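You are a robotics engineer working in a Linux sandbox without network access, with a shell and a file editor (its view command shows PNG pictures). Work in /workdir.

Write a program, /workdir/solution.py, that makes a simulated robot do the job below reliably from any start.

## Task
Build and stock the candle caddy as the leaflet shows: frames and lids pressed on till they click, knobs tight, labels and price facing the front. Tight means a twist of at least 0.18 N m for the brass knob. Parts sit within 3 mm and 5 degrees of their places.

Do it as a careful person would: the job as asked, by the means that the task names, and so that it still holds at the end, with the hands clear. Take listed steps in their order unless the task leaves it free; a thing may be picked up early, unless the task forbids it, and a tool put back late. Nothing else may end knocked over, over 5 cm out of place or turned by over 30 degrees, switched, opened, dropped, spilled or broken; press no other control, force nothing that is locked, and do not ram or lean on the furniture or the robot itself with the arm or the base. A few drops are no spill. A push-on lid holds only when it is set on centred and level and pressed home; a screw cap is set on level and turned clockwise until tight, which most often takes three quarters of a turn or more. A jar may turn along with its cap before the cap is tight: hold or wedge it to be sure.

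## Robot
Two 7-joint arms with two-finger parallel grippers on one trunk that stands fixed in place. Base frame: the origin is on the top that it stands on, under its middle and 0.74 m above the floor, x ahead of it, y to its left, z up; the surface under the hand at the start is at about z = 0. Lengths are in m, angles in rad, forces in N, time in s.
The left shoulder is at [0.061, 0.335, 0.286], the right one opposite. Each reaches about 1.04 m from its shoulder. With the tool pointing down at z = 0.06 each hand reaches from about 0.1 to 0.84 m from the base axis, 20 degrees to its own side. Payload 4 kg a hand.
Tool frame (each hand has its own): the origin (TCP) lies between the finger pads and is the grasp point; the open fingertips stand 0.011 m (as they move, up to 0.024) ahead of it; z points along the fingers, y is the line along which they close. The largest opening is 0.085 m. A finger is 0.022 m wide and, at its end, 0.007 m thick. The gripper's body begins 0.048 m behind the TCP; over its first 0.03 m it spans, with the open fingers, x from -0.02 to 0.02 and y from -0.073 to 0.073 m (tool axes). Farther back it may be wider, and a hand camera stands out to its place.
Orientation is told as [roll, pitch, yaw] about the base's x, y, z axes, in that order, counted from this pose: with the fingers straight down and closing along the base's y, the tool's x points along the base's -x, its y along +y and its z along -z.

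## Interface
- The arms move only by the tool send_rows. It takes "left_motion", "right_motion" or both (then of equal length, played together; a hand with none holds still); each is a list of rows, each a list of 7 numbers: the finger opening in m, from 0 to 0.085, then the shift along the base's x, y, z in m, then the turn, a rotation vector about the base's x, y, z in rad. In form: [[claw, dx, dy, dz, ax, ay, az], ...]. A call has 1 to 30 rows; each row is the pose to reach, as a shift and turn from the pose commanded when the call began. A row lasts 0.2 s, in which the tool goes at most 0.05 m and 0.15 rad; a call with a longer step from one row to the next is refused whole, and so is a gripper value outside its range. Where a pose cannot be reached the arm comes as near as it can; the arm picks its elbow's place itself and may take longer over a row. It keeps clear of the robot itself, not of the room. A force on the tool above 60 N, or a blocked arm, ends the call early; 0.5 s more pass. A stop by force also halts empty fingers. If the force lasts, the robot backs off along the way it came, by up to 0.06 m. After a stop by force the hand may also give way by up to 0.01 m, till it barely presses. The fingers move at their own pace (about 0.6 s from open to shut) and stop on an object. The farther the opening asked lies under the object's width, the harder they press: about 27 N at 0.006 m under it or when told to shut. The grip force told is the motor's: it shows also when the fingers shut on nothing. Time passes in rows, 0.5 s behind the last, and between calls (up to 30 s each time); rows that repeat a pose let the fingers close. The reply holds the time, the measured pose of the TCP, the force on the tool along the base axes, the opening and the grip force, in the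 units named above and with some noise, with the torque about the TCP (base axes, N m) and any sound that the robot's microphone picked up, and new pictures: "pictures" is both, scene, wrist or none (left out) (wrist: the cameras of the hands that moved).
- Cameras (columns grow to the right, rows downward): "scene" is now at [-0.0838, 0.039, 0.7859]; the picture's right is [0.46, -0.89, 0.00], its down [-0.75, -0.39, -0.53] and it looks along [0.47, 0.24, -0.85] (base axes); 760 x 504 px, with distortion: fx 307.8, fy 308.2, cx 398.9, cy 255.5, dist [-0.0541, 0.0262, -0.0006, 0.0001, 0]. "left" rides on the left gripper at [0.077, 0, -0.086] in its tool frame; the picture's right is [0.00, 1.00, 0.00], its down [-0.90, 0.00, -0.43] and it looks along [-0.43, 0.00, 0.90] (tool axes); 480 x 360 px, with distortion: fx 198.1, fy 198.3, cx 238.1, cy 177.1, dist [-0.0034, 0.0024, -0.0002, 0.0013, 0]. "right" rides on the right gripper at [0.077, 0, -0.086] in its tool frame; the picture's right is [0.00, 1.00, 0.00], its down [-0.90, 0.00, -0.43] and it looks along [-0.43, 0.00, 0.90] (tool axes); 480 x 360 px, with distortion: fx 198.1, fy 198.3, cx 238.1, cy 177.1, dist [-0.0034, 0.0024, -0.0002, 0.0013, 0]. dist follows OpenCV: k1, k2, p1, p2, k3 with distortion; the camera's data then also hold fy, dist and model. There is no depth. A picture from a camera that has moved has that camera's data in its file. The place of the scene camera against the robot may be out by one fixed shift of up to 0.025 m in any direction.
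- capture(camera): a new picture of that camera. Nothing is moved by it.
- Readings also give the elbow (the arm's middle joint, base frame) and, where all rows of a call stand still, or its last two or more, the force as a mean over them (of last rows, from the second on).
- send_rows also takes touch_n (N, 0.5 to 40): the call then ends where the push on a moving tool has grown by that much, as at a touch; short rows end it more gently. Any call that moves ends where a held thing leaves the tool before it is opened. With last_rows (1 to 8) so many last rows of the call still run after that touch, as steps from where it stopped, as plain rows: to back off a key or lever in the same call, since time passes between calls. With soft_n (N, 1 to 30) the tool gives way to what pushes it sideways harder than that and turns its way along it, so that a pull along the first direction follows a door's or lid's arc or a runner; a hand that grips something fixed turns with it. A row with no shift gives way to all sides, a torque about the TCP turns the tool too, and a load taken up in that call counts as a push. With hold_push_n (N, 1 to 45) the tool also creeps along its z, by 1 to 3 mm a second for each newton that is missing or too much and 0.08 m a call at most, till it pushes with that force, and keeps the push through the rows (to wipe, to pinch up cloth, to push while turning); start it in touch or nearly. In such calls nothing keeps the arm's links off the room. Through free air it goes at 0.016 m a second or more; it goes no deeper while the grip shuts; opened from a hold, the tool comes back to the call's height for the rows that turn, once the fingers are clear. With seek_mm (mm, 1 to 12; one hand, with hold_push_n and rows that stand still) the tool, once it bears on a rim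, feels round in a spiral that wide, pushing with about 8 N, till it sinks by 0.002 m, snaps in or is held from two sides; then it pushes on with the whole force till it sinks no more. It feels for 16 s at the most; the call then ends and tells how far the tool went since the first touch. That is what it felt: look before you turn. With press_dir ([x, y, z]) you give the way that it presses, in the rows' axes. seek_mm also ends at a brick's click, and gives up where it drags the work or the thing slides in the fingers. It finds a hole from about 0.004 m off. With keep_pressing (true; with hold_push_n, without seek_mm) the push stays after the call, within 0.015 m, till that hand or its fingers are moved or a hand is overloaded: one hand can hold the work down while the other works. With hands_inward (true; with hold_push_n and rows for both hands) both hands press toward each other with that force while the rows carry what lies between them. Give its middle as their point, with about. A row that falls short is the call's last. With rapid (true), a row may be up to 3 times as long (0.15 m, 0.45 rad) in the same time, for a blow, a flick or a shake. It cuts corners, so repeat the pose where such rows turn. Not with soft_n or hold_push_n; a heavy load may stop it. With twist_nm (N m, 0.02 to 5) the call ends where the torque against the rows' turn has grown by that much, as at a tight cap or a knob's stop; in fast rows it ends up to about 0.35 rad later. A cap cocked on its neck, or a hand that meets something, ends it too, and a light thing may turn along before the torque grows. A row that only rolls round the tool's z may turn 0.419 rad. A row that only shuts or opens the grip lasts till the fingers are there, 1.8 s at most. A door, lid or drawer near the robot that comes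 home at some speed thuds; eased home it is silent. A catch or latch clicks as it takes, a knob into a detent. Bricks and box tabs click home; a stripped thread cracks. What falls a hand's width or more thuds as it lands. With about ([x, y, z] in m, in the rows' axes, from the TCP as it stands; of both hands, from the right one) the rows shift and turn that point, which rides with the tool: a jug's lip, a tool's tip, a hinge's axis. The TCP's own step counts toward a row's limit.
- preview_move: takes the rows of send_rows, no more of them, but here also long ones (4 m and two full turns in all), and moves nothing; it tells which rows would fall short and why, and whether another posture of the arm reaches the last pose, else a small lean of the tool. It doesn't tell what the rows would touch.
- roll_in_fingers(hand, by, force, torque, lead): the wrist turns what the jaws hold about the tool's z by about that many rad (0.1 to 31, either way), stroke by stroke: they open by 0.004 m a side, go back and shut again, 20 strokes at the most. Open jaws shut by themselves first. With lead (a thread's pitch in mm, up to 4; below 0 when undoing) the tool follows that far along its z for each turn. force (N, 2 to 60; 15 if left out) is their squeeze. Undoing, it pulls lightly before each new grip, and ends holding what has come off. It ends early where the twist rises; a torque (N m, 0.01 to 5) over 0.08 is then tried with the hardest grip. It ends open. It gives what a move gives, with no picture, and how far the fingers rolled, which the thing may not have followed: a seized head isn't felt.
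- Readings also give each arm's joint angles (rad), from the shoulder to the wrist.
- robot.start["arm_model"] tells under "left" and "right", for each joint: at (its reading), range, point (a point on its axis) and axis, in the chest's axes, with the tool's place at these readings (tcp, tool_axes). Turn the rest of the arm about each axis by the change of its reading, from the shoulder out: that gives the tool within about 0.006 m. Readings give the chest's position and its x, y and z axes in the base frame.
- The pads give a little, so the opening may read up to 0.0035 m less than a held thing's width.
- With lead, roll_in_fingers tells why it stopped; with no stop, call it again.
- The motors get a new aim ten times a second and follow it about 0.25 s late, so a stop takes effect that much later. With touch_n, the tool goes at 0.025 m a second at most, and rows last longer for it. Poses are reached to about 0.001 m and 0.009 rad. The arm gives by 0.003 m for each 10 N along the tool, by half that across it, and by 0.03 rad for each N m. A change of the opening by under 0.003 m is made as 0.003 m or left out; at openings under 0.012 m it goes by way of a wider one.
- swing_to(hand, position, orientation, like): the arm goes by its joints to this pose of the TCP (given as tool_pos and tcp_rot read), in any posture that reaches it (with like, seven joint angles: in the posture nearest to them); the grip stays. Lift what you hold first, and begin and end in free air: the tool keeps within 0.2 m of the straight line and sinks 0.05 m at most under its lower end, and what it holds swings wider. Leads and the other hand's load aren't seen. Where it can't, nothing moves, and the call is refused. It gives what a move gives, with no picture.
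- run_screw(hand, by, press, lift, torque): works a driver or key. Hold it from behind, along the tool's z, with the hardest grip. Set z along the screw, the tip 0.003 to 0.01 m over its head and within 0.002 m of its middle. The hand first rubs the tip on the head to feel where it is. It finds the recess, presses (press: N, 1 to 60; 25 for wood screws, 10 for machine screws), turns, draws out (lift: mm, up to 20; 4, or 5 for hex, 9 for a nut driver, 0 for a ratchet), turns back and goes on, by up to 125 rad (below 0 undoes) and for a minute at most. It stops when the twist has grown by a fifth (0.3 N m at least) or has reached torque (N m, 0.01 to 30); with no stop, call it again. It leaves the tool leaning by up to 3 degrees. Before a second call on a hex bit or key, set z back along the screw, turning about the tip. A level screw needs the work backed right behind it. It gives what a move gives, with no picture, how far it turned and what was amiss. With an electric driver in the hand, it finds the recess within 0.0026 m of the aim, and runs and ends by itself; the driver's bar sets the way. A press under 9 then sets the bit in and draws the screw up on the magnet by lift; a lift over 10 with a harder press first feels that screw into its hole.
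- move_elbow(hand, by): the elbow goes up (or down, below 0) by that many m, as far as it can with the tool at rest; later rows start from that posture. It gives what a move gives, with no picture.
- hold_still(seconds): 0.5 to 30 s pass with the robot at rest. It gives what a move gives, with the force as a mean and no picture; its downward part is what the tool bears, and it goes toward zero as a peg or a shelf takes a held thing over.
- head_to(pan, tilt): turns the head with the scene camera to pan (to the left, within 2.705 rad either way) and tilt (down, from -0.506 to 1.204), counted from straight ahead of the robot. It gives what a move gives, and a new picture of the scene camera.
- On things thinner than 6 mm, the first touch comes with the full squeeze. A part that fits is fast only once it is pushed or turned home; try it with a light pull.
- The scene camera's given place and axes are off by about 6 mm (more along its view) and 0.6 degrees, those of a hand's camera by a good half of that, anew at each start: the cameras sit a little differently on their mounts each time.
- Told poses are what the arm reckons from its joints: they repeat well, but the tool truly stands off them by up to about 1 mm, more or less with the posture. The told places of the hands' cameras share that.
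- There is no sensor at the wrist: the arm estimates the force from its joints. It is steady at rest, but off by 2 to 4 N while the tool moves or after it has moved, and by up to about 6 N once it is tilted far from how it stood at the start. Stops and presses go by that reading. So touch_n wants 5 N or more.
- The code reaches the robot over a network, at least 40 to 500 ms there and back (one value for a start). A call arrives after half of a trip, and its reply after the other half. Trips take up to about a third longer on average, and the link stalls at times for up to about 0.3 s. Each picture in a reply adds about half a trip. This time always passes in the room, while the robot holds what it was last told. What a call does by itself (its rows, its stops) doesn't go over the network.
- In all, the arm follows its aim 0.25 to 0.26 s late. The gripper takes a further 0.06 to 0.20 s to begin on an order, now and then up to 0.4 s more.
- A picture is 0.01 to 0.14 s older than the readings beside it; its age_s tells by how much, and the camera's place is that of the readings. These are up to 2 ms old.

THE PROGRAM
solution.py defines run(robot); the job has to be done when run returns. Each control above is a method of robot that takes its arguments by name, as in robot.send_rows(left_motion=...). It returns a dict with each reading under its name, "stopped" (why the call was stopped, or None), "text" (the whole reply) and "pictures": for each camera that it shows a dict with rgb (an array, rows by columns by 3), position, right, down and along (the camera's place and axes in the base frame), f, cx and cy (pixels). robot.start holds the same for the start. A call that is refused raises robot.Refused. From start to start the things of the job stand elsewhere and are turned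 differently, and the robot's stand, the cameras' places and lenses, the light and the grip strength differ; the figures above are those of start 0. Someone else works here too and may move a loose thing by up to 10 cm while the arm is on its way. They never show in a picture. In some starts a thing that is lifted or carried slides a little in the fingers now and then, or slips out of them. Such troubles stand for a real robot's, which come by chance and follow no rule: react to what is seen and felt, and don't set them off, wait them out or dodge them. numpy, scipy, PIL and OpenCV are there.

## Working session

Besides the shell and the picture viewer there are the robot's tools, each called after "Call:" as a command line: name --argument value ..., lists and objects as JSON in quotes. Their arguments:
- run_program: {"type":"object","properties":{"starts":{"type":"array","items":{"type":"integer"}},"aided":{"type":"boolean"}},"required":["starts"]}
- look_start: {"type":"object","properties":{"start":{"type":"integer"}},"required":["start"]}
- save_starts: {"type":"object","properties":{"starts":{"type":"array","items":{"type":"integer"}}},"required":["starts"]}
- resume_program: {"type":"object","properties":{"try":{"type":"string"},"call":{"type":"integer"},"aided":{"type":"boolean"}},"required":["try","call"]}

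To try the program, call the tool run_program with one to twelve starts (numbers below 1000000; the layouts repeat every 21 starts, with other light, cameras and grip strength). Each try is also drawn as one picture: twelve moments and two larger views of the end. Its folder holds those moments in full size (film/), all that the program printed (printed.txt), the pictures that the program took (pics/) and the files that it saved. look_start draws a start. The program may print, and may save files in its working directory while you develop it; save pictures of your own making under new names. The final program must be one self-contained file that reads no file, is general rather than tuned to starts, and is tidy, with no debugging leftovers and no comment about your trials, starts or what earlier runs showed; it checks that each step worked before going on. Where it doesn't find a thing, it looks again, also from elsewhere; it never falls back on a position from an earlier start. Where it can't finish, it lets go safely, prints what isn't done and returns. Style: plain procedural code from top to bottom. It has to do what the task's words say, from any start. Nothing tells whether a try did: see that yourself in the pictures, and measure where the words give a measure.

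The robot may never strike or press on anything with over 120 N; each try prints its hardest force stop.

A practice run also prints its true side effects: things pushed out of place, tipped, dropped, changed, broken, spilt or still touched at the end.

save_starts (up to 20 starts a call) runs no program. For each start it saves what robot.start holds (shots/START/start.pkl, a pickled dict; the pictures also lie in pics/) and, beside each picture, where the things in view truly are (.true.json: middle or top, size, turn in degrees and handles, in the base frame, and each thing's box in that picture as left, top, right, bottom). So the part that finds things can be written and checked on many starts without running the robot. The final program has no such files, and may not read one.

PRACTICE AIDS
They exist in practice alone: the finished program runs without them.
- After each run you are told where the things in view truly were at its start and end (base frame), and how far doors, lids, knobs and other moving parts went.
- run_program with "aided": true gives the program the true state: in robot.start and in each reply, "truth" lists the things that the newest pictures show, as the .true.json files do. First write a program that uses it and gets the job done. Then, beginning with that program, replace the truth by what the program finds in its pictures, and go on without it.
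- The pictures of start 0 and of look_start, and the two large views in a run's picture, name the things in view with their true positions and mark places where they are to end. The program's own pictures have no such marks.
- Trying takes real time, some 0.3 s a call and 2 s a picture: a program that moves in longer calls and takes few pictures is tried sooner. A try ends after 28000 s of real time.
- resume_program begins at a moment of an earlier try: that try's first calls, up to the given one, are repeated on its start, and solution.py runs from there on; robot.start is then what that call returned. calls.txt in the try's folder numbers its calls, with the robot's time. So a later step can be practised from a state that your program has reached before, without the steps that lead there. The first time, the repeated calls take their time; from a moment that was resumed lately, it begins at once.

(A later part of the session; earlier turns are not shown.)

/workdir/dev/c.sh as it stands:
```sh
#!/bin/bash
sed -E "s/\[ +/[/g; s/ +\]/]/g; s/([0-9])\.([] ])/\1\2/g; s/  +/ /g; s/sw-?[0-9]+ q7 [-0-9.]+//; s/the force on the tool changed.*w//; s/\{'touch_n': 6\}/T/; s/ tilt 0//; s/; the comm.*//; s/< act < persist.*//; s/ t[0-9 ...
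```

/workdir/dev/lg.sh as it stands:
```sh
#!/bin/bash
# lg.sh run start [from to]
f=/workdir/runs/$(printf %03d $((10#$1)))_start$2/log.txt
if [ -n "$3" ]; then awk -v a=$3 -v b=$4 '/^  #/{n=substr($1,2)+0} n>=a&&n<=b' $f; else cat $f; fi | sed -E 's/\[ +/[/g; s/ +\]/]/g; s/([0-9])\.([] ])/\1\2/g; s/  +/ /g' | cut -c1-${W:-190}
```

```bash
cd /workdir && cat src/30_arms.py
```

```text
# ---------------------------------------------------------------- moving the arms

HANDS = ("left", "right")
MIRROR = {"left": 1, "right": -1}
SHOULDER = {hand: np.array([0.06, MIRROR[hand] * 0.33, 0.286]) for hand in HANDS}
TRUNK = surface_points([disc(x, y, (0, 0.36), 0.05, "unknown") for x, y, _ in SHOULDER.values()]
                       + [disc(-0.03, 0, (0, 0.7), 0.06, "unknown")], 0.015)
UPPER_ARM, FOREARM, WRIST_TO_TOOL = 0.42, 0.314, 0.31
OPEN = 0.085
CLEAR_HEIGHT = 0.38                    # a hand this high passes over everything on the table
WALL = -0.37                           # hands and elbows stay to the left of this
TOUCH = 6
ROWS = 21                              # in one call


def call(control, **arguments):
    """Uses one of the robot's controls and keeps its readings."""
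    try:
        reply = getattr(state["robot"], control)(**arguments)
    except state["robot"].Refused as refusal:
        raise Mishap(f"{control} was refused: {refusal}") from None
    state["readings"].update(reply)
    heard = str(reply.get("heard", ""))
    state["heard"] += heard
    state["clicks"] += heard.count("snap") - heard.count("pop")
    load = state["load"]
    if load:
        put(load["thing"], tool(load["hand"]) @ load["held"])
    return reply


def put(thing, pose):
    """Notes a thing's new pose; what stands in or on it goes along."""
    for other in state["things"]:
        if other["support"] is thing:
            put(other, pose @ inverse(thing["pose"]) @ other["pose"])
    thing["pose"] = pose


def other_hand(hand):
    return HANDS[hand == "left"]


def reading(hand, name):
    return np.array(state["readings"][hand + "_" + name], float)


def tool(hand):
    return frame(reading(hand, "tool_pos"), Rotation.from_euler("xyz", reading(hand, "tcp_rot")).as_matrix() @ DOWN)


def pointing(at, heading, lean=0.0):
    """A tool pose with the camera on the side of heading; the hand leans to that side by lean."""
    return frame(at, turn(z=heading + PI) @ turn(y=-lean) @ DOWN)


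def heading_of(pose):
    return np.arctan2(pose[1, 0], pose[0, 0])


def wrist_of(hand, pose):
    """Where the wrist is at a tool pose, counted from the shoulder."""
    return pose[:3, 3] - WRIST_TO_TOOL * pose[:3, 2] - SHOULDER[hand]


def barred(hand, pose):
    """Whether a pose is too near the wall, the trunk or the other arm, or lies where the hand has been held up."""
    points = apply(pose, [(0, 0, -0.08), (0, 0, -WRIST_TO_TOOL), (0.07, 0, -0.1)])
    room = np.linalg.norm((points - SHOULDER[other_hand(hand)])[:, :2], axis=1)
    return pose[0, 3] < 0.04 or points[:, 1].min() < WALL or (room < (0.135, 0.135, 0.11)).any() or any(
        hand == which and distance(pose, stop) < 0.03 and np.linalg.norm(turn_between(pose, stop)) < 0.15
        for which, stop in state["stops"])


def posture(hand, pose):
    """The joint angles for a tool pose with the elbow up, or None if that is out of easy reach."""
    wrist = wrist_of(hand, pose)
    reach = np.linalg.norm(wrist)
    if not 0.255 < reach < 0.712 or barred(hand, pose):
        return None
    bearing = np.arctan2(wrist[1], wrist[0])
    elbow = np.arccos((reach ** 2 - UPPER_ARM ** 2 - FOREARM ** 2) / (2 * UPPER_ARM * FOREARM))
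    slope = np.arccos(wrist[2] / reach)
    slope += np.arccos((reach ** 2 + FOREARM ** 2 - UPPER_ARM ** 2) / (2 * reach * FOREARM))
    local = (turn(z=bearing) @ turn(y=slope)).T @ pose[:3, :3]
    twist, bend = np.arctan2(local[1, 2], local[0, 2]), np.arccos(local[2, 2])
    roll = np.arctan2(-local[2, 1], local[2, 0])
    if not (0.25 < bend < 1.95 and abs(roll) < 2.85 and abs(twist) < PI / 2):
        return None
    bent = turn(z=bearing) @ turn(y=slope - elbow) @ (0, 0, UPPER_ARM)
    if SHOULDER[hand][1] + bent[1] < WALL:
        return None
    if wrist[2] < 0.1:
        links = [rod((0, 0, 0), bent, 0.095, "unknown"), rod(bent, wrist, 0.085, "unknown")]
        if gaps_to(links, state["tall"] - SHOULDER[hand]).min(initial=1) < 0:
            return None
    return np.array([-MIRROR[hand] * bearing, slope - elbow, 0, elbow, MIRROR[hand] * twist, bend, MIRROR[hand] * roll])


def cramped(hand):
    """Whether an arm has wound itself so far out of its easy posture that a joint would soon be at its end."""
    easy = posture(hand, tool(hand))
    return easy is None or (np.abs(reading(hand, "joint angles") - easy)[[0, 2, 6]] > (1.7, 2, 1)).any()


def play(hand, poses, **options):
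    """Sends the tool through poses, one row each. Returns why it stopped, if it did, and by how far it fell short."""
    aim = state["aim"][hand]
    rows = [[float(v) for v in (state["gap"][hand], *(pose[:3, 3] - aim[:3, 3]), *turn_between(aim, pose))]
            for pose in poses]
    stopped = call("send_rows", **{hand + "_motion": rows}, **options)["stopped"]
    now = tool(hand)
    state["aim"][hand] = now if stopped or difference(now, poses[-1]) > 0.0015 else poses[-1]
    return stopped, difference(now, poses[-1])


def back_out(hand, poses):
    """Takes a hand that has been held up among some poses a little way back through them, and bars that place."""
    reached = int(np.argmin([difference(tool(hand), pose) for pose in poses]))
    if not cramped(hand):
        state["stops"].append((hand, poses[min(reached + 1, len(poses) - 1)]))
    way = poses[max(0, reached - 5):max(1, reached)][::-1]
    play(hand, (line(tool(hand), way[0]) + way[1:])[:ROWS])


def follow(hand, poses, gap=None, slack=0.02, **options):
    """Moves the tool through poses. Returns whether a touch ended the move."""
    state["gap"][hand], start = state["gap"][hand] if gap is None else gap, state["aim"][hand]
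    for first in range(0, len(poses), ROWS):
        stopped, miss = play(hand, poses[first:first + ROWS], **options)
        if state["load"] and not holding():
            raise Mishap(f"the {state['load']['thing']['kind']} has slipped out")
        if stopped and "touch_n" in options and "blocked" not in stopped:
            return True
        if (stopped or miss > slack) and "hold_push_n" not in options:
            back_out(hand, [start] + poses[:first + ROWS])
            raise Mishap(stopped or f"the {hand} hand fell short")
    return False


def load_of(hand):
    return state["load"] if state["load"] and state["load"]["hand"] == hand else None


def holding():
    load = state["load"]
    return bool(load) and reading(load["hand"], "finger_gap") > load["width"] - 0.004


def line(start, goal, step=0.04):
    """Poses on the straight way from start to goal."""
    rotation = turn_between(start, goal)
    count = int(max(distance(start, goal) / step, np.linalg.norm(rotation) / 0.13)) + 1
    return [frame(start[:3, 3] + share * (goal[:3, 3] - start[:3, 3]), turn(*(share * rotation)) @ start[:3, :3])
            for share in np.arange(1, count + 1) / count]


def glide(hand, goal, step=0.04, **options):
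    return follow(hand, line(state["aim"][hand], goal, step), **options)


def settle(hand, goal, within, point=(0, 0, 0)):
    """Trims what the arm misses goal by, as it shows at a point that rides with the tool."""
    for _ in range(3):
        miss, twist = apply(goal, point) - apply(tool(hand), point), turn_between(tool(hand), goal)
        twist *= np.linalg.norm(twist) > 0.007
        if np.linalg.norm(miss[:2]) < within and not twist.any():
            break
        aim = state["aim"][hand]
        axes = turn(*(0.8 * twist)) @ aim[:3, :3]
        glide(hand, frame(apply(aim, point) + 0.8 * miss - axes @ point, axes))


def lower(hand, goal):
    """Goes level to above goal and then down to it. Returns whether a touch ended the move."""
    aim = state["aim"][hand]
    over = above(goal, max(0, aim[2, 3] - goal[2, 3]))
    touch = TOUCH + min(state["mishaps"], 4)           # a moving arm may feel a light touch where there is none
    return follow(hand, line(aim, over) + line(over, goal, 0.02), touch_n=touch)


def rise(hand, by):
    glide(hand, above(state["aim"][hand], by), 0.02)


def set_gap(hand, gap):
    """Opens or shuts the fingers; returns the opening that they come to."""
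    follow(hand, [state["aim"][hand]], gap)
    return float(reading(hand, "finger_gap"))


def polar(hand, pose):
    """Radius, bearing and height of a tool pose round its shoulder, and its roll, pitch and yaw."""
    x, y, _ = pose[:3, 3] - SHOULDER[hand]
    angles = Rotation.from_matrix(pose[:3, :3] @ DOWN).as_euler("xyz")
    joints = posture(hand, pose)
    roll = (reading(hand, "joint angles") if joints is None else joints)[6] * MIRROR[hand]
    middle = np.arctan2(y, x) - PI - roll
    return np.array([np.hypot(x, y), np.arctan2(y, x), pose[2, 3], *angles[:2], middle + wrap(angles[2] - middle)])


def pose_at(hand, corner):
    radius, bearing, height, *angles = corner
    at = SHOULDER[hand][:2] + radius * np.array([np.cos(bearing), np.sin(bearing)])
    return frame((*at, height), Rotation.from_euler("xyz", angles).as_matrix() @ DOWN)


def arc(hand, corners):
    """Poses along a path given by polar corners."""
    poses = []
    for a, b in zip(corners, corners[1:]):
        length = np.linalg.norm((b - a)[:3] * (1, max(a[0], b[0]), 1))
        count = int(np.ceil(max(length / 0.04, np.linalg.norm((b - a)[3:]) / 0.12) - 0.01))
        poses += [pose_at(hand, corner) for corner in np.linspace(a, b, count + 1)[1:]]
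    return poses


def rests_on(thing, other):
    """Whether a thing is the other, or stands in or on it."""
    return thing is not None and (thing is other or rests_on(thing["support"], other))


def obstacles(but=None):
    """Points on the fixtures and on all things but one and what that carries."""
    return np.vstack([state["fixtures"]] + [apply(thing["pose"], SURFACES[thing["kind"]])
                                            for thing in state["things"] if not rests_on(thing, but)])


def corners_of(solids):
    return np.vstack([apply(solid["pose"], CORNERS * solid["half"]) for solid in solids])


def over_table(solids, pose):
    return apply(pose, corners_of(solids))[:, 2].min()


def clearance(solids, pose, points):
    """The room between points and solids that ride on a tool at pose."""
    local, corners = apply(inverse(pose), points), corners_of(solids)
    close = np.all((local > corners.min(0) - 0.05) & (local < corners.max(0) + 0.05), axis=1)
    return gaps_to(solids, local[close]).min(initial=0.05)


def moving_solids(hand, load):
    """A hand and what it holds, in the tool's frame."""
    if not load:
        return hand_solids(state["gap"][hand])
    box = BOUNDS[load["thing"]["kind"]]
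    return hand_solids(load["width"]) + [dict(box, pose=load["held"] @ box["pose"])]


def detours(a, b):
    """Corners between two polar ones: first plain ways up, round and down, then ways picked at random."""
    lowest = max(a[2], b[2])
    for margin in (0.03, 0.015):
        for height in np.arange(lowest, 0.56, 0.03):
            for most, least in ((1, 0), (0.52, 0.28), (0.42, 0.36), (0.3, 0.2)):
                yield margin, [np.r_[np.clip(end[0], least, most), end[1], height, end[3:]] for end in (a, b)]
    chance = np.random.default_rng(0)
    for _ in range(600):
        up, down = (end + chance.uniform(-1, 1, 6) * (0.08, 0.1, 0, 0, 0, 0) * chance.integers(2)
                    + (0, 0, chance.uniform(0, 0.25), 0, 0, 0) for end in (a, b))
        via = a + (b - a) * chance.uniform(size=6)
        via[[0, 2]] = chance.uniform(0.25, 0.62), lowest + chance.uniform(0, 0.2)
        yield 0.015, [up, via, down]


def route(hand, start, goal, load=None):
    """A clear way from start to goal for a hand and its load, or None."""
    solids, points = moving_solids(hand, load), obstacles(load and load["thing"])
    a, b = polar(hand, start), polar(hand, goal)

    def room_at(pose):
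        return min(clearance(solids, pose, points), over_table(solids, pose))

    rooms = [room_at(start), room_at(goal)]
    for margin, corners in detours(a, b):
        poses = arc(hand, [a, *corners, b])
        joints = [posture(hand, pose) for pose in poses[2:]]
        if any(angles is None for angles in joints) or np.abs(np.diff(joints, axis=0)).max(initial=0) > 1:
            continue
        if all(room_at(pose) > min([margin] + [
                room - 0.002 + 0.15 * apart(pose, end) for room, end in zip(rooms, (start, goal))]) for pose in poses):
            return poses or [goal]
    return None


def swing(hand, goal):
    """Lifts a hand clear and takes it by its joints to a high pose, with the elbow up."""
    aim = state["aim"][hand]
    if aim[2, 3] < CLEAR_HEIGHT - 0.01:
        now = polar(hand, aim)
        clear = pose_at(hand, np.r_[np.clip(now[0], 0.25, 0.45), now[1], CLEAR_HEIGHT, now[3:]])
        straight_up = line(aim, above(aim, CLEAR_HEIGHT - aim[2, 3]))
        follow(hand, route(hand, aim, clear, load_of(hand)) or straight_up, slack=np.inf)
    stopped = call("swing_to", hand=hand, position=goal[:3, 3].tolist(), like=posture(hand, goal).tolist(),
                   orientation=Rotation.from_matrix(goal[:3, :3] @ DOWN).as_euler("xyz").tolist())["stopped"]
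    state["aim"][hand] = tool(hand)
    if stopped:
        raise Mishap(stopped)


def park(hand):
    """Raises an arm out of the other's way."""
    if hand not in state["parked"]:
        bearing = 0.0 if hand == "right" else 1.0
        at = SHOULDER[hand][:2] + 0.36 * np.array([np.cos(bearing), np.sin(bearing)])
        swing(hand, pointing((*at, 0.66), bearing, -0.6))
        state["parked"].add(hand)


def mind_elbow(hand):
    """Raises an elbow that has drifted aside; the farther the arm is stretched, the sooner."""
    wrist = wrist_of(hand, tool(hand))
    aside = (reading(hand, "elbow") - SHOULDER[hand]) @ unit(np.cross(wrist, (0, 0, 1)))
    if abs(aside) > np.interp(np.linalg.norm(wrist), (0.55, 0.7), (0.14, 0.07)):
        call("move_elbow", hand=hand, by=0.2)


def set_out(hand, goal):
    """Returns a clear way to goal; the hand is swung above it first if it is parked, cramped or boxed in."""
    afresh = hand in state["parked"] or (cramped(hand) and not state["load"])
    poses = None if afresh else route(hand, state["aim"][hand], goal, state["load"])
    if poses is None and (cramped(hand) or not state["load"]):
        end = polar(hand, goal)
        high = pose_at(hand, np.r_[np.clip(end[0], 0.3, 0.42), end[1], max(end[2], CLEAR_HEIGHT), 0, 0, end[5]])
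        state["parked"].discard(hand)
        swing(hand, pointing(high[:3, 3], end[1]) if posture(hand, high) is None else high)
        poses = route(hand, state["aim"][hand], goal, state["load"])
    if poses is None:
        raise Mishap(f"the {hand} hand has no clear way")
    return poses


def travel(hand, goal, gap=None):
    """Takes a hand to goal, clear of everything, while the other is parked."""
    park(other_hand(hand))
    state["gap"][hand] = state["gap"][hand] if gap is None else gap
    poses, may_restart = set_out(hand, goal), not state["load"]
    while poses:
        stretched = any(np.linalg.norm(wrist_of(hand, pose)) > 0.62 for pose in poses[:ROWS])
        count = 7 if stretched else ROWS
        follow(hand, poses[:count])
        mind_elbow(hand)
        poses = poses[count:]
        if may_restart and cramped(hand):
            poses, may_restart = set_out(hand, goal), False
```

```bash
cd /workdir && dev/lg.sh 045 130 112 192 | dev/c.sh | cut -c1-170; cat src/60_plan.py
```

```text
 #114 l 10 p[435.8 360 138.9] F[-0 -1 1] gap39.3  J-0.2,-0.3
 #117 l 17 p[492 371 138.9] F[-1 0 0] gap39.3  J0.0,0.0
 #120 l 20 p[446.5 415 139.3] F[0 0 1] gap39.3  J-0.1,0.5
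 examined@122 (1, 0) q0.48 n129 | (0, 0) q0.13 n30 -> [457.1 347.6 23.4] [-86.9 90 0] 27s
 TRUE middle err [-1.2 -0.1 -0.6] tilt 90 yaw 178.0
 - make_way
 - stand_up
 plan brown candle [0.457 0.348] None 1.3s
 plan brown candle [0.457 0.348] left e3.64 head -0 lean 0.9 1.5s
 plan brown candle [0.457 0.348] None 1.4s
 plan brown candle [0.457 0.348] None 0.8s
 plan brown candle [0.457 0.348] None 0.8s
 plan brown candle [0.457 0.348] None 2.1s
 plan brown candle [0.457 0.348] None 1.8s
 plan brown candle [0.457 0.348] None 1.3s
 plan brown candle [0.457 0.348] None 1.1s
 plan brown candle [0.457 0.348] None 1.0s
 plan brown candle [0.457 0.348] left e3.56 head -0 lean 0.9 0.7s
 plan brown candle [0.457 0.348] None 0.5s
 plan brown candle [0.457 0.348] left e4.29 head -0 lean 0.9 1.0s
 plan brown candle [0.457 0.348] left e4.37 head 180 lean 0.9 1.4s
 plan brown candle [0.457 0.348] left e4.14 head -0 lean 0.9 1.1s
 plan brown candle [0.457 0.348] left e4.37 head 180 lean 0.9 0.9s
 plan brown candle [0.457 0.348] left e4.24 head -0 lean 0.9 0.7s
 plan brown candle [0.457 0.348] left e4.39 head -0 lean 0.9 0.6s
 plan brown candle [0.457 0.348] left e4.35 head 180 lean 0.9 0.9s
 plan brown candle [0.457 0.348] left e4.25 head -0 lean 0.9 0.9s
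 plan brown candle [0.457 0.348] None 0.6s
 plan brown candle [0.457 0.348] left e4.29 head -0 lean 0.9 0.6s
 plan brown candle [0.457 0.348] None 0.9s
 plan brown candle [0.457 0.348] None 0.8s
 - fetch
 plan brown candle [0.457 0.348] left e3.56 head -0 lean 0.9 1.1s
 #123 l 7 p[459.5 393 92.4] F[1 2 1] gap63.2  J-0.4,0.3
 #124 l 5 {'touch_n': 7} p[459.5 393.7 46.3] F[1 2 -0] gap63.2  J-0.4,0.2 STOP 
 #125 l 1 p[459.6 393.7 46.5] F[1 2 -0] gap63.2  J-0.4,0.2
 #126 l 3 p[459.3 393 94] F[0 1 -2] gap63.2  J-0.4,0.3
!!! MISHAP ('the fingers have missed the brown candle',) call 126 fetch < carry < stand_up < take_up < bring < install 
 - search
 #127 l 12 p[459.1 445.2 309] F[0 -1 1] gap63.2  J0.0,0.4
 fit@129 brown candle q0.56 n33 x21 moved [0 -1.8 -1.1] [-7 0 -0] at [458.9 346.4 23.4] ERR -1.1 -32.6 25.4 yaw -90.7 tilt 90
 - examine brown candle 1 [458.9 346.4 23.4] [-87.3 90 0]
 #130 l 8 p[460.6 411.5 139.2] F[-0 1 1] gap63.2  J-0.2,0.3
 #133 l 21 p[442.7 382.7 138.9] F[-0 -1 0] gap63.2  J-0.1,-0.1
 #134 l 15 p[429.1 364.2 139.7] F[0 0 2] gap63.2  J-0.5,-0.6
 #137 l 20 p[492.1 363.8 139.4] F[-0 0 -1] gap63.2  J-0.0,-0.0
 examined@139 (1, 0) q0.55 n142 -> [458 347.5 23.4] [-87.4 90 0] 29s
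 TRUE middle err [-0.6 -0.3 -0.6] tilt 90 yaw 178.0
 - make_way
 - stand_up
 plan brown candle [0.458 0.347] None 0.7s
 plan brown candle [0.458 0.347] left e3.61 head -0 lean 0.9 0.8s
 plan brown candle [0.458 0.347] None 0.8s
 plan brown candle [0.458 0.347] None 0.7s
 plan brown candle [0.458 0.347] None 0.8s
 plan brown candle [0.458 0.347] None 0.8s
 plan brown candle [0.458 0.347] None 0.6s
 plan brown candle [0.458 0.347] None 0.6s
 plan brown candle [0.458 0.347] None 0.5s
 plan brown candle [0.458 0.347] None 0.5s
 plan brown candle [0.458 0.347] left e3.53 head -0 lean 0.9 0.6s
 plan brown candle [0.458 0.347] None 0.6s
 plan brown candle [0.458 0.347] left e4.26 head -0 lean 0.9 0.6s
 plan brown candle [0.458 0.347] left e4.35 head 180 lean 0.9 0.7s
 plan brown candle [0.458 0.347] left e4.11 head -0 lean 0.9 0.6s
 plan brown candle [0.458 0.347] left e4.34 head 180 lean 0.9 1.0s
 plan brown candle [0.458 0.347] left e4.21 head -0 lean 0.9 1.3s
 plan brown candle [0.458 0.347] left e4.37 head -0 lean 0.9 1.6s
 plan brown candle [0.458 0.347] left e4.33 head 180 lean 0.9 1.6s
 plan brown candle [0.458 0.347] left e4.22 head -0 lean 0.9 1.3s
 plan brown candle [0.458 0.347] None 0.7s
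 plan brown candle [0.458 0.347] left e4.26 head -0 lean 0.9 0.6s
 plan brown candle [0.458 0.347] None 0.5s
 plan brown candle [0.458 0.347] None 0.5s
 - fetch
 plan brown candle [0.458 0.347] left e3.53 head -0 lean 0.9 0.7s
 #140 l 19 p[459.8 392.7 93.5] F[1 2 1] gap63.2  J-0.4,0.2
 #141 l 5 {'touch_n': 8} p[460.8 392.3 40.9] F[1 2 2] gap63.6  J-0.4,0.2 STOP 
 #142 l 1 p[460.5 392.2 40.9] F[1 2 2] gap63.6  J-0.4,0.2
 #143 l 3 p[460 392.5 93.2] F[1 1 -0] gap63.2  J-0.4,0.2
!!! MISHAP ('the fingers have missed the brown candle',) call 143 fetch < carry < stand_up < take_up < bring < install 
 - search
 #144 l 12 p[458.5 445.8 308.5] F[0 -0 1] gap63.2  J-0.0,0.3
 fit@146 brown candle q0.58 n34 x21 moved [0 -0.8 -0.9] [4 0 -0] at [458.8 346.5 23.4] ERR -1.2 -32.5 25.4 yaw -90.8 tilt 90
 - examine brown candle 3 [458.8 346.5 23.4] [-87.2 90 0]
 #147 l 8 p[459.3 412 138.9] F[-1 1 0] gap63.2  J-0.2,0.3
 #150 l 21 p[442.4 383.1 138.7] F[1 -0 -0] gap63.2  J-0.1,-0.2
 #151 l 15 p[428 364.2 139.2] F[1 -0 1] gap63.2  J-0.5,-0.6
 #154 l 20 p[491.1 364.6 138.8] F[-1 -0 -1] gap63.2  J-0.0,-0.1
 examined@156 (1, 0) q0.55 n143 -> [457.8 347.3 23.4] [-87.6 90 0] 31s
 TRUE middle err [-0.8 -0.4 -0.6] tilt 90 yaw 178.0
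 - make_way
 - stand_up
 plan brown candle [0.458 0.347] None 1.1s
 plan brown candle [0.458 0.347] left e3.89 head -0 lean 0.9 1.2s
 plan brown candle [0.458 0.347] None 1.3s
 plan brown candle [0.458 0.347] None 1.6s
 plan brown candle [0.458 0.347] None 1.9s
 plan brown candle [0.458 0.347] None 1.2s
 plan brown candle [0.458 0.347] None 0.7s
 plan brown candle [0.458 0.347] None 0.8s
 plan brown candle [0.458 0.347] None 0.5s
 plan brown candle [0.458 0.347] None 0.6s
 plan brown candle [0.458 0.347] left e3.81 head -0 lean 0.9 0.6s
 plan brown candle [0.458 0.347] None 0.6s
 plan brown candle [0.458 0.347] left e4.54 head -0 lean 0.9 0.6s
 plan brown candle [0.458 0.347] left e4.14 head 180 lean 0.9 0.8s
 plan brown candle [0.458 0.347] left e4.39 head -0 lean 0.9 0.6s
 plan brown candle [0.458 0.347] left e4.14 head 180 lean 0.9 0.6s
 plan brown candle [0.458 0.347] left e4.49 head -0 lean 0.9 0.8s
 plan brown candle [0.458 0.347] left e4.64 head -0 lean 0.9 0.9s
 plan brown candle [0.458 0.347] left e4.12 head 180 lean 0.9 0.9s
 plan brown candle [0.458 0.347] left e4.50 head -0 lean 0.9 0.7s
 plan brown candle [0.458 0.347] None 0.4s
 plan brown candle [0.458 0.347] left e4.54 head -0 lean 0.9 0.5s
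 plan brown candle [0.458 0.347] None 0.5s
 plan brown candle [0.458 0.347] None 0.5s
 - fetch
 plan brown candle [0.458 0.347] left e3.81 head -0 lean 0.9 0.9s
 #157 l 19 p[458.9 393 93.4] F[1 2 0] gap63.2  J-0.4,0.2
 #158 l 5 {'touch_n': 9} p[459.2 392.9 40.7] F[0 2 1] gap63.2  J-0.5,0.2 STOP 
 #159 l 1 p[459.4 393 41.1] F[-1 1 1] gap63.2  J-0.4,0.2
 #160 l 3 p[458.9 393.1 92.8] F[1 2 -0] gap63.2  J-0.4,0.2
!!! MISHAP ('the fingers have missed the brown candle',) call 160 fetch < carry < stand_up < take_up < bring < install 
 - search
 #161 l 12 p[459.2 446.3 309.1] F[0 -1 0] gap63.2  J-0.1,0.3
 fit@163 brown candle q0.61 n34 x21 moved [0 -1 -0.5] [3 0 0] at [458.8 346.8 23.4] ERR -1.2 -32.2 25.4 yaw -90.6 tilt 90
 - examine brown candle 4 [458.8 346.8 23.4] [-87.4 90 0]
 #164 l 8 p[460 412.7 138.3] F[0 1 1] gap63.2  J-0.3,0.2
 #167 l 21 p[442.5 383.3 139.1] F[0 -0 -1] gap63.2  J-0.1,-0.2
 #168 l 15 p[428.5 365.3 139] F[0 1 2] gap63.2  J-0.5,-0.6
 #171 l 20 p[491.6 365.1 138.4] F[-0 -0 -1] gap63.2  J-0.1,-0.1
 examined@173 (1, 0) q0.52 n136 | (0, 0) q0.09 n18 -> [457.9 347.6 23.4] [-87.5 90 0] 24s
 TRUE middle err [-0.7 -0.2 -0.6] tilt 90 yaw 178.0
 - make_way
 - stand_up
 plan brown candle [0.458 0.348] None 0.7s
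 plan brown candle [0.458 0.348] left e4.44 head -0 lean 0.9 0.8s
 plan brown candle [0.458 0.348] None 0.7s
 plan brown candle [0.458 0.348] None 0.7s
 plan brown candle [0.458 0.348] None 0.7s
 plan brown candle [0.458 0.348] None 0.7s
 plan brown candle [0.458 0.348] None 0.6s
 plan brown candle [0.458 0.348] None 0.6s
 plan brown candle [0.458 0.348] None 0.5s
 plan brown candle [0.458 0.348] None 0.5s
 plan brown candle [0.458 0.348] left e4.36 head -0 lean 0.9 0.5s
 plan brown candle [0.458 0.348] None 0.5s
 plan brown candle [0.458 0.348] left e5.09 head -0 lean 0.9 0.6s
 plan brown candle [0.458 0.348] left e4.11 head 180 lean 0.9 0.8s
 plan brown candle [0.458 0.348] left e4.93 head -0 lean 0.9 1.2s
 plan brown candle [0.458 0.348] left e4.10 head 180 lean 0.9 0.6s
 plan brown candle [0.458 0.348] left e5.03 head -0 lean 0.9 0.5s
 plan brown candle [0.458 0.348] left e5.12 head 180 lean 0.9 0.6s
 plan brown candle [0.458 0.348] left e4.09 head 180 lean 0.9 0.6s
 plan brown candle [0.458 0.348] left e5.04 head -0 lean 0.9 0.7s
 plan brown candle [0.458 0.348] None 0.4s
 plan brown candle [0.458 0.348] left e5.08 head -0 lean 0.9 0.8s
 plan brown candle [0.458 0.348] None 0.5s
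 plan brown candle [0.458 0.348] None 0.5s
 - fetch
 plan brown candle [0.458 0.348] left e4.09 head 180 lean 0.9 0.5s
 #174 l 15 p[459.3 392.9 92.5] F[-1 2 0] gap63.2  J-1.0,-0.8
 #175 l move_elbow {'by': 0.2} p[459.9 393.2 93.6] F[1 1 0] gap63.2  J-0.7,-0.2
 TEXT ['left hand out of reach, approached as far as the arm can: row 1']
 #176 l 5 {'touch_n': 10} p[459.7 393.4 40.7] F[-1 1 2] gap63.2  J-0.7,-0.3 STOP 
 #177 l 1 p[459.8 393.4 40.8] F[-1 1 2] gap63.2  J-0.7,-0.3
 #178 l 3 p[459.7 393.8 93.5] F[0 2 -1] gap63.2  J-0.7,-0.3
!!! MISHAP ('the fingers have missed the brown candle',) call 178 fetch < carry < stand_up < take_up < bring < install 
 - search
 #179 l 12 p[459.6 311.2 308.6] F[0 0 -0] gap63.2  J-0.2,-0.3
 fit@181 brown candle q0.87 n39 x21 moved [0 -1.4 -0] [-5 -0 -0] at [459.3 347.5 23.4] ERR -0.7 -31.5 25.4 yaw -90.3 tilt 90
 - examine brown candle 4 [459.3 347.5 23.4] [-87.7 90 0]
 #182 l 8 p[460.4 344.7 139.1] F[-0 -1 1] gap63.2  J0.0,-0.2
 #185 l 17 p[492.3 392 139.1] F[-1 -0 -0] gap63.2  J-0.1,0.1
 #188 l 20 p[429.5 391.3 139.4] F[1 2 1] gap63.2  J0.1,0.6
 examined@190 (1, 0) q0.53 n136 | (0, 0) q0.09 n17 -> [458.7 348.8 23.4] [-92.2 -90 0] 25s
 TRUE middle err [-0.1 1 -0.6] tilt 90 yaw 178.0
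 - make_way
 - stand_up
 plan brown candle [0.459 0.349] None 0.7s
 plan brown candle [0.459 0.349] None 0.7s
 plan brown candle [0.459 0.349] None 0.7s
 plan brown candle [0.459 0.349] None 0.8s
 plan brown candle [0.459 0.349] None 1.0s
 plan brown candle [0.459 0.349] None 0.9s
 plan brown candle [0.459 0.349] None 0.6s
 plan brown candle [0.459 0.349] None 0.6s
 plan brown candle [0.459 0.349] None 0.5s
 plan brown candle [0.459 0.349] None 0.5s
 plan brown candle [0.459 0.349] None 0.5s
 plan brown candle [0.459 0.349] None 0.5s
 plan brown candle [0.459 0.349] None 0.5s
 plan brown candle [0.459 0.349] None 0.5s
 plan brown candle [0.459 0.349] None 0.5s
 plan brown candle [0.459 0.349] None 0.5s
 plan brown candle [0.459 0.349] None 0.4s
 plan brown candle [0.459 0.349] None 0.6s
 plan brown candle [0.459 0.349] None 0.8s
 plan brown candle [0.459 0.349] None 0.6s
 plan brown candle [0.459 0.349] None 0.4s
 plan brown candle [0.459 0.349] None 0.4s
 plan brown candle [0.459 0.349] None 0.5s
 plan brown candle [0.459 0.349] None 0.4s
 - stopover
 plan brown candle [0.459 0.349] None 0.7s
 plan brown candle [0.459 0.349] None 0.9s
 plan brown candle [0.459 0.349] None 0.8s
 plan brown candle [0.459 0.349] None 0.7s
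 plan brown candle [0.459 0.349] None 1.2s
 plan brown candle [0.459 0.349] None 1.1s
 plan brown candle [0.459 0.349] None 1.3s
 plan brown candle [0.459 0.349] None 0.7s
 plan brown candle [0.459 0.349] None 0.7s
 plan brown candle [0.459 0.349] None 0.6s
 plan brown candle [0.459 0.349] None 0.6s
 plan brown candle [0.459 0.349] None 0.5s
 plan brown candle [0.459 0.349] None 0.6s
 plan brown candle [0.459 0.349] None 0.6s
 plan brown candle [0.459 0.349] None 0.7s
 plan brown candle [0.459 0.349] None 0.7s
 plan brown candle [0.459 0.349] None 0.7s
 plan brown candle [0.459 0.349] None 0.6s
 plan brown candle [0.459 0.349] None 0.5s
 plan brown candle [0.459 0.349] None 0.6s
 plan brown candle [0.459 0.349] None 0.6s
 plan brown candle [0.459 0.349] None 0.6s
 plan brown candle [0.459 0.349] None 0.7s
 plan brown candle [0.459 0.349] None 0.9s
 plan brown candle [0.459 0.349] None 0.7s
 plan brown candle [0.459 0.349] None 0.6s
 plan brown candle [0.459 0.349] None 0.6s
 plan brown candle [0.459 0.349] None 0.6s
 plan brown candle [0.459 0.349] None 0.6s
 plan brown candle [0.459 0.349] None 0.7s
 plan brown candle [0.459 0.349] None 0.5s
 plan brown candle [0.459 0.349] None 0.6s
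 plan brown candle [0.459 0.349] None 0.6s
 plan brown candle [0.459 0.349] None 0.6s
 plan brown candle [0.459 0.349] None 0.5s
 plan brown candle [0.459 0.349] None 0.6s
 plan brown candle [0.459 0.349] None 0.6s
 plan brown candle [0.459 0.349] None 0.5s
 plan brown candle [0.459 0.349] None 0.6s
 plan brown candle [0.459 0.349] None 0.6s
 plan brown candle [0.459 0.349] None 0.6s
 plan brown candle [0.459 0.349] None 0.7s
!!! MISHAP ('no hand can bring the brown candle to its place',) call 190 stopover < stand_up < take_up < bring < install 
 - make_way
 - stand_up
 plan brown candle [0.459 0.349] None 0.8s
 plan brown candle [0.459 0.349] None 0.7s
 plan brown candle [0.459 0.349] None 0.7s
 plan brown candle [0.459 0.349] None 0.8s
 plan brown candle [0.459 0.349] None 0.8s
 plan brown candle [0.459 0.349] None 2.1s
 plan brown candle [0.459 0.349] None 2.3s
 plan brown candle [0.459 0.349] None 1.9s
 plan brown candle [0.459 0.349] None 1.8s
 plan brown candle [0.459 0.349] None 1.2s
 plan brown candle [0.459 0.349] None 1.2s
 plan brown candle [0.459 0.349] None 1.6s
 plan brown candle [0.459 0.349] None 2.2s
 plan brown candle [0.459 0.349] None 2.4s
 plan brown candle [0.459 0.349] None 1.5s
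 plan brown candle [0.459 0.349] None 0.9s
 plan brown candle [0.459 0.349] None 0.9s
 plan brown candle [0.459 0.349] None 1.0s
 plan brown candle [0.459 0.349] None 2.3s
 plan brown candle [0.459 0.349] None 1.2s
 plan brown candle [0.459 0.349] None 0.8s
 plan brown candle [0.459 0.349] None 0.7s
 plan brown candle [0.459 0.349] None 1.2s
 plan brown candle [0.459 0.349] None 0.8s
 - stopover
 plan brown candle [0.459 0.349] None 0.7s
 plan brown candle [0.459 0.349] None 1.1s
 plan brown candle [0.459 0.349] None 1.7s
 plan brown candle [0.459 0.349] None 0.8s
 plan brown candle [0.459 0.349] None 0.9s
 plan brown candle [0.459 0.349] None 0.7s
 plan brown candle [0.459 0.349] None 0.6s
 plan brown candle [0.459 0.349] None 0.6s
 plan brown candle [0.459 0.349] None 0.6s
 plan brown candle [0.459 0.349] None 0.8s
 plan brown candle [0.459 0.349] None 0.8s
 plan brown candle [0.459 0.349] None 0.6s
 plan brown candle [0.459 0.349] None 0.6s
 plan brown candle [0.459 0.349] None 0.6s
 plan brown candle [0.459 0.349] None 0.6s
 plan brown candle [0.459 0.349] None 0.7s
 plan brown candle [0.459 0.349] None 0.6s
 plan brown candle [0.459 0.349] None 0.7s
 plan brown candle [0.459 0.349] None 0.6s
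 plan brown candle [0.459 0.349] None 0.6s
 plan brown candle [0.459 0.349] None 0.8s
 plan brown candle [0.459 0.349] None 0.9s
 plan brown candle [0.459 0.349] None 0.6s
< truncated lines 299-516 >
...dle [0.459 0.349] None 0.5s
 plan brown candle [0.459 0.349] None 0.6s
 plan brown candle [0.459 0.349] None 0.7s
 plan brown candle [0.459 0.349] None 0.6s
 plan brown candle [0.459 0.349] None 0.7s
 plan brown candle [0.459 0.349] None 1.2s
 plan brown candle [0.459 0.349] None 0.6s
 plan brown candle [0.459 0.349] None 0.7s
 plan brown candle [0.459 0.349] None 0.6s
 plan brown candle [0.459 0.349] None 0.6s
 plan brown candle [0.459 0.349] None 0.7s
 plan brown candle [0.459 0.349] None 0.8s
!!! MISHAP ('no hand can bring the brown candle to its place',) call 190 stopover < stand_up < take_up < bring < install 
 - make_way
 - stand_up
 plan brown candle [0.459 0.349] None 0.8s
 plan brown candle [0.459 0.349] None 0.7s
 plan brown candle [0.459 0.349] None 0.7s
 plan brown candle [0.459 0.349] None 0.7s
 plan brown candle [0.459 0.349] None 0.7s
 plan brown candle [0.459 0.349] None 0.7s
 plan brown candle [0.459 0.349] None 0.6s
 plan brown candle [0.459 0.349] None 0.6s
 plan brown candle [0.459 0.349] None 0.5s
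 plan brown candle [0.459 0.349] None 0.5s
 plan brown candle [0.459 0.349] None 0.5s
 plan brown candle [0.459 0.349] None 0.5s
 plan brown candle [0.459 0.349] None 0.5s
 plan brown candle [0.459 0.349] None 0.6s
 plan brown candle [0.459 0.349] None 0.5s
 plan brown candle [0.459 0.349] None 0.5s
 plan brown candle [0.459 0.349] None 0.4s
 plan brown candle [0.459 0.349] None 0.4s
 plan brown candle [0.459 0.349] None 0.5s
 plan brown candle [0.459 0.349] None 0.5s
 plan brown candle [0.459 0.349] None 0.4s
 plan brown candle [0.459 0.349] None 0.4s
 plan brown candle [0.459 0.349] None 0.5s
 plan brown candle [0.459 0.349] None 0.5s
 - stopover
 plan brown candle [0.459 0.349] None 0.7s
 plan brown candle [0.459 0.349] None 0.7s
 plan brown candle [0.459 0.349] None 0.8s
 plan brown candle [0.459 0.349] None 0.9s
 plan brown candle [0.459 0.349] None 0.9s
 plan brown candle [0.459 0.349] None 0.8s
 plan brown candle [0.459 0.349] None 0.8s
 plan brown candle [0.459 0.349] None 0.7s
 plan brown candle [0.459 0.349] None 0.8s
 plan brown candle [0.459 0.349] None 0.8s
 plan brown candle [0.459 0.349] None 0.7s
 plan brown candle [0.459 0.349] None 0.6s
 plan brown candle [0.459 0.349] None 0.6s
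 plan brown candle [0.459 0.349] None 1.0s
 plan brown candle [0.459 0.349] None 1.0s
 plan brown candle [0.459 0.349] None 0.7s
 plan brown candle [0.459 0.349] None 0.6s
 plan brown candle [0.459 0.349] None 0.7s
 plan brown candle [0.459 0.349] None 0.6s
 plan brown candle [0.459 0.349] None 0.6s
 plan brown candle [0.459 0.349] None 0.7s
 plan brown candle [0.459 0.349] None 1.1s
 plan brown candle [0.459 0.349] None 0.7s
 plan brown candle [0.459 0.349] None 0.6s
 plan brown candle [0.459 0.349] None 0.6s
 plan brown candle [0.459 0.349] None 0.6s
 plan brown candle [0.459 0.349] None 0.7s
 plan brown candle [0.459 0.349] None 0.8s
 plan brown candle [0.459 0.349] None 1.0s
 plan brown candle [0.459 0.349] None 0.6s
 plan brown candle [0.459 0.349] None 0.6s
 plan brown candle [0.459 0.349] None 0.6s
 plan brown candle [0.459 0.349] None 0.6s
 plan brown candle [0.459 0.349] None 0.6s
 plan brown candle [0.459 0.349] None 0.6s
 plan brown candle [0.459 0.349] None 0.6s
 plan brown candle [0.459 0.349] None 0.6s
 plan brown candle [0.459 0.349] None 0.8s
 plan brown candle [0.459 0.349] None 0.7s
 plan brown candle [0.459 0.349] None 0.6s
 plan brown candle [0.459 0.349] None 0.7s
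 plan brown candle [0.459 0.349] None 0.6s
!!! MISHAP ('no hand can bring the brown candle to its place',) call 190 stopover < stand_up < take_up < bring < install 
 - make_way
 - stand_up
 plan brown candle [0.459 0.349] None 0.7s
 plan brown candle [0.459 0.349] None 0.7s
 plan brown candle [0.459 0.349] None 0.8s
 plan brown candle [0.459 0.349] None 0.9s
 plan brown candle [0.459 0.349] None 1.0s
 plan brown candle [0.459 0.349] None 0.8s
 plan brown candle [0.459 0.349] None 0.8s
 plan brown candle [0.459 0.349] None 0.6s
 plan brown candle [0.459 0.349] None 0.6s
 plan brown candle [0.459 0.349] None 0.5s
 plan brown candle [0.459 0.349] None 0.7s
 plan brown candle [0.459 0.349] None 0.7s
 plan brown candle [0.459 0.349] None 1.0s
 plan brown candle [0.459 0.349] None 0.9s
 plan brown candle [0.459 0.349] None 0.5s
 plan brown candle [0.459 0.349] None 0.6s
 plan brown candle [0.459 0.349] None 0.5s
 plan brown candle [0.459 0.349] None 0.5s
 plan brown candle [0.459 0.349] None 0.6s
 plan brown candle [0.459 0.349] None 0.5s
 plan brown candle [0.459 0.349] None 0.6s
 plan brown candle [0.459 0.349] None 0.5s
 plan brown candle [0.459 0.349] None 0.5s
 plan brown candle [0.459 0.349] None 0.5s
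 - stopover
 plan brown candle [0.459 0.349] None 0.7s
 plan brown candle [0.459 0.349] None 0.7s
 plan brown candle [0.459 0.349] None 0.8s
 plan brown candle [0.459 0.349] None 0.7s
 plan brown candle [0.459 0.349] None 0.7s
 plan brown candle [0.459 0.349] None 0.7s
 plan brown candle [0.459 0.349] None 0.7s
 plan brown candle [0.459 0.349] None 0.6s
 plan brown candle [0.459 0.349] None 0.7s
 plan brown candle [0.459 0.349] None 0.7s
 plan brown candle [0.459 0.349] None 0.6s
 plan brown candle [0.459 0.349] None 0.6s
 plan brown candle [0.459 0.349] None 0.7s
 plan brown candle [0.459 0.349] None 0.7s
 plan brown candle [0.459 0.349] None 0.9s
 plan brown candle [0.459 0.349] None 1.0s
 plan brown candle [0.459 0.349] None 0.6s
 plan brown candle [0.459 0.349] None 0.6s
 plan brown candle [0.459 0.349] None 0.6s
 plan brown candle [0.459 0.349] None 0.6s
 plan brown candle [0.459 0.349] None 0.8s
 plan brown candle [0.459 0.349] None 0.7s
 plan brown candle [0.459 0.349] None 0.6s
 plan brown candle [0.459 0.349] None 0.6s
 plan brown candle [0.459 0.349] None 0.6s
 plan brown candle [0.459 0.349] None 0.6s
 plan brown candle [0.459 0.349] None 0.6s
 plan brown candle [0.459 0.349] None 0.6s
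 plan brown candle [0.459 0.349] None 0.6s
 plan brown candle [0.459 0.349] None 0.6s
 plan brown candle [0.459 0.349] None 0.6s
 plan brown candle [0.459 0.349] None 0.6s
 plan brown candle [0.459 0.349] None 0.6s
 plan brown candle [0.459 0.349] None 0.6s
 plan brown candle [0.459 0.349] None 0.6s
 plan brown candle [0.459 0.349] None 0.6s
 plan brown candle [0.459 0.349] None 0.5s
 plan brown candle [0.459 0.349] None 0.5s
 plan brown candle [0.459 0.349] None 0.6s
 plan brown candle [0.459 0.349] None 0.6s
 plan brown candle [0.459 0.349] None 0.6s
 plan brown candle [0.459 0.349] None 0.8s
!!! MISHAP ('no hand can bring the brown candle to its place',) call 190 stopover < stand_up < take_up < bring < install 
 - withdraw
 #191 l 7 p[428.6 391.6 380.1] F[0 2 2] gap63.2  J0.4,0.7
 #192 l swing_to p[254.5 632.8 659.8] F[0 -1 2] gap63.2  J-0.9,0.0
END calls 192 real 838 cpu 416


# ---------------------------------------------------------------- choosing hand and grip

# How a kind of part is handled:
#   spots       points between the pads, the best first; lowest: the height down to which the fingers reach
#   middles     the heights at which it is held when it has fallen over, the best first
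#   width       between the pads; heading: the camera's side; leans: of the hand, the best first
#   directions  in how many the grip can be turned round the part; even: whether the part fits in each of them
#   lift        from this far above, the part is looked at and taken; hover: the same for its seat
#   entry       this far above its seat the part first meets it; depth: once below this, it is in
Handling = namedtuple("Handling", "spots lowest middles width heading leans directions even lift hover entry depth")
LEANS = (0, -0.2, 0.2, -0.4, 0.4, -0.6, 0.6)
HANDLING = {
    "candle": Handling([(0, 0, 0.046)], 0.031, [0.038], 0.047, -PI / 2, LEANS, 24, False, 0.06, 0.04, 0.008, 0.004),
    "lid": Handling([(0, 0, 0.012)], 0.0045, [0.002], 0.0485, 0, LEANS[:5], 16, True, 0.07, 0.035, 0.006, 0.0034),
    "frame": Handling([(0, 0, 0.2)], 0.186, [0.14, 0.17, 0.2], 0.016, 0, LEANS[:5], 2, True, 0.085, 0.05, 0.024, 0.012),
    "tier": Handling([(0, 0, 0.023)], 0.006, [0.012], 0.0595, 0, LEANS[:5], 2, True, 0.13, 0.16, 0.135, 0.01),
    "bar": Handling([(x, 0, 0.009) for x in (0.05, 0.085, -0.11, 0.12)], 0.002, [0.008], 0.022, 0, LEANS, 2, True,
                    0.08, 0.06, 0.028, 0.008),
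    "knob": Handling([(0, 0, 0.012)], 0.0045, [0.011], 0.0255, 0, LEANS[:1], 16, True, 0.07, 0.035, 0.0065, 0.003),
    "sign": Handling([(0, y, 0.021) for y in (-0.006, -0.0085)], 0.0125, [0.015], 0.06, -PI / 2, (0.3, 0.2, 0.4, 0.55),
                     1, False, 0.07, 0.045, 0.01, 0.005),
    "stand": Handling([(0, 0, 0.011)], 0.005, [0.009], 0.04, 0, LEANS[:5], 2, False, 0.07, 0.05, 0.002, 0.003)}
SPARE = 0.016                          # the fingers open this much wider than what they take
SQUEEZE = 0.0075                       # and are told to shut this much narrower
SKIM = 0.001                           # the fingertips stay this far over the table


def handling_of(thing):
    return HANDLING[family(thing["kind"])]


def grips_for(thing, goal):
    """Tool poses in a part's frame with which it can be taken and set at goal: (effort, the grip in each direction)."""
    how = handling_of(thing)
    tipped = is_tipped(thing["pose"], goal)
    spots, leans = ([(0, 0, z) for z in how.middles], np.linspace(-2.5, 2.5, 36)) if tipped else (how.spots, how.leans)
    spins = [frame(axes=turn(z=direction)) for direction in around(max(how.directions, 2 * tipped))]
    for (rank, point), lean in product(enumerate(spots), leans):
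        grips = [spin @ pointing(point, how.heading, lean) for spin in spins]
        if tipped:
            ends = [min((pose @ grip for grip in grips), key=lambda end: end[2, 2]) for pose in (thing["pose"], goal)]
            effort = 4 + 4 * max(end[2, 2] for end in ends)
            past = min(0.008, *((end[2, 3] - SKIM - 0.011 * abs(end[2, 0])) / max(-end[2, 2], 0.1) for end in ends))
        else:
            effort = 2 * abs(lean - leans[0])
            past = (point[2] - how.lowest - 0.011 * abs(np.sin(lean))) / np.cos(lean)
        if effort < 2.05 or not tipped:
            yield effort + rank, [grip @ frame((0, 0, past - tip_of(how.width))) for grip in grips]


def strain(hand, pose, lift, solids, points):
    """How awkward it is for a hand to come down to a pose from lift above it; infinite if it can't."""
    low, high = (posture(hand, above(pose, height)) for height in (0, lift))
    if low is None or high is None or abs(pose[2, 1]) > 0.2 or over_table(solids, pose) < SKIM / 2:
        return np.inf
    room = min(clearance(solids, above(pose, height), points) for height in (0, lift / 2, lift))
    folds = np.array([low[3], high[3]])
    return (np.inf if room < 0.0005 else 0) + 120 * max(0, 0.01 - room) + 2 * max(0, abs(low[6]) - 2.3) \
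        + 4 * np.maximum(0, np.maximum(0.75 - folds, folds - 2.35)).max()


def plan(thing, goal):
    """The easiest way to bring a thing to goal: effort, hand, its pose at the thing and its grip at goal. Or None."""
    how, points = handling_of(thing), obstacles(thing)
    solids = hand_solids(how.width + SPARE)
    round_about = [points[np.linalg.norm(points[:, :2] - pose[:2, 3], axis=1) < 0.32] for pose in (thing["pose"], goal)]
    whim = np.random.default_rng(state["mishaps"])     # after mishaps, other ways get their turn
    best = {"effort": np.inf}
    for hand in HANDS:
        for effort, grips in grips_for(thing, goal):
            effort += 0.8 * (hand in state["parked"]) + 0.4 * (hand == "right")
            luck = whim.uniform(0, 0.3 * state["mishaps"], len(grips))
            if effort >= best["effort"]:
                continue
            take, leave = (np.array([strain(hand, pose @ grip, lift, solids, some) for grip in grips])
                           for pose, lift, some in zip((thing["pose"], goal), (how.lift, how.hover), round_about))
            if thing.get("front"):
                take += np.minimum(np.abs(wrap(around(len(grips)))), 1) ** 2 * 1.5     # keep the label in view
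            first, second = (np.array([(0 if angles is None else angles[6]) for angles in (
                posture(hand, pose @ grip) for grip in grips)]) for pose in (thing["pose"], goal))
            take += luck + 0.15 * np.abs(first - reading(hand, "joint angles")[6])
            if thing["kind"] == "knob":
                leave += 0.5 * np.maximum(0, MIRROR[hand] * second + 0.5)      # keep room for the wrist to roll
            totals = effort + take[:, None] + leave + 0.1 * np.abs(first[:, None] - second)
            totals[~(how.even | np.eye(len(grips), dtype=bool))] = np.inf
            i, j = np.unravel_index(totals.argmin(), totals.shape)
            if totals[i, j] < best["effort"] and route(
                    hand, above(thing["pose"] @ grips[i], how.lift), above(goal @ grips[j], how.hover),
                    {"thing": thing, "held": inverse(grips[i]), "width": how.width}):
                best = {"effort": totals[i, j], "hand": hand, "grasp": thing["pose"] @ grips[i], "grip": grips[j]}
    return best if "hand" in best else None


def effort_of(thing, goal):
    way = plan(thing, goal)
    return way["effort"] if way else np.inf


def room_beside(pose):
    """How far a place lies from the line between the caddy's frames."""
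    x, y, _ = np.abs(apply(inverse(state["base"]["pose"]), pose[:3, 3]))
    return np.hypot(max(0, x - POST_X), y)


def free_places(thing, axes):
    """Free poses on the table for a thing with its axes turned so, those in easiest reach of both arms first."""
    points, box, rest = obstacles(thing), [BOUNDS[thing["kind"]]], resting(thing["kind"], axes)
    places = [place for place in GRID[::8, ::8].reshape(-1, 2) if room_beside(upright(*place, 0, 0)) > 0.125
              and cv2.pointPolygonTest(state["table"], tuple(place.tolist()), True) > 0.02]
    places.sort(key=lambda at: sum((np.linalg.norm(at - shoulder[:2]) - 0.45) ** 2 for shoulder in SHOULDER.values()))
    for count, place in enumerate(places):
        poses = (upright(*place, 0, yaw) @ rest for yaw in around(12) * 5 + count)
        yield from islice((pose for pose in poses if clearance(box, pose, points) > 0.025), 2)


def stopover(mover, thing, goals):
    """A place to which mover can be taken so that thing, which is it or stands in it, can go on to one of the goals."""
    start, best = mover["pose"], (np.inf, None)
    for count, place in enumerate(free_places(mover, start[:3, :3])):
        effort = effort_of(mover, place)
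        if effort < best[0]:
            put(mover, place)
            effort += min((effort_of(thing, goal) for goal in goals), default=0)
            put(mover, start)
            best = min(best, (effort, place), key=lambda choice: choice[0])
        if count >= (16 if best[1] is not None else 80):
            break
    if best[1] is None:
        raise Mishap(f"no hand can bring the {thing['kind']} to its place")
    return best[1]
```

```bash
cd /workdir && sed -i 's/^/&/' dev/c.sh && cat dev/c.sh; ls runs/045_start130 | head; ls runs/045_start130/pics | tail -8; dev/lg.sh 045 130 0 112 | grep -v plan | grep -i -E "tier|MISHAP|==" | cut -c1-170 | tail -12
```

```text
#!/bin/bash
sed -E "s/\[ +/[/g; s/ +\]/]/g; s/([0-9])\.([] ])/\1\2/g; s/  +/ /g; s/sw-?[0-9]+ q7 [-0-9.]+//; s/the force on the tool changed.*w//; s/\{'touch_n': 6\}/T/; s/ tilt 0//; s/; the comm.*//; s/< act < persist.*//; s/ t[0-9]+ / /" | cut -c1-${W:-150}
calls.txt
film
film.png
log.txt
pics
printed.txt
solution.py
states
views.pkl
219_left.json
219_left.png
222_left.json
222_left.png
225_left.json
225_left.png
229_left.json
229_left.png
 tier [532 304 0] [0 0 -88.6]
== install brown candle call 80 t160 real 116 cpu 11
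!!! MISHAP ('the brown candle has slipped out',) call 92 follow < travel < set_down < bring < install < act < persist < run
```

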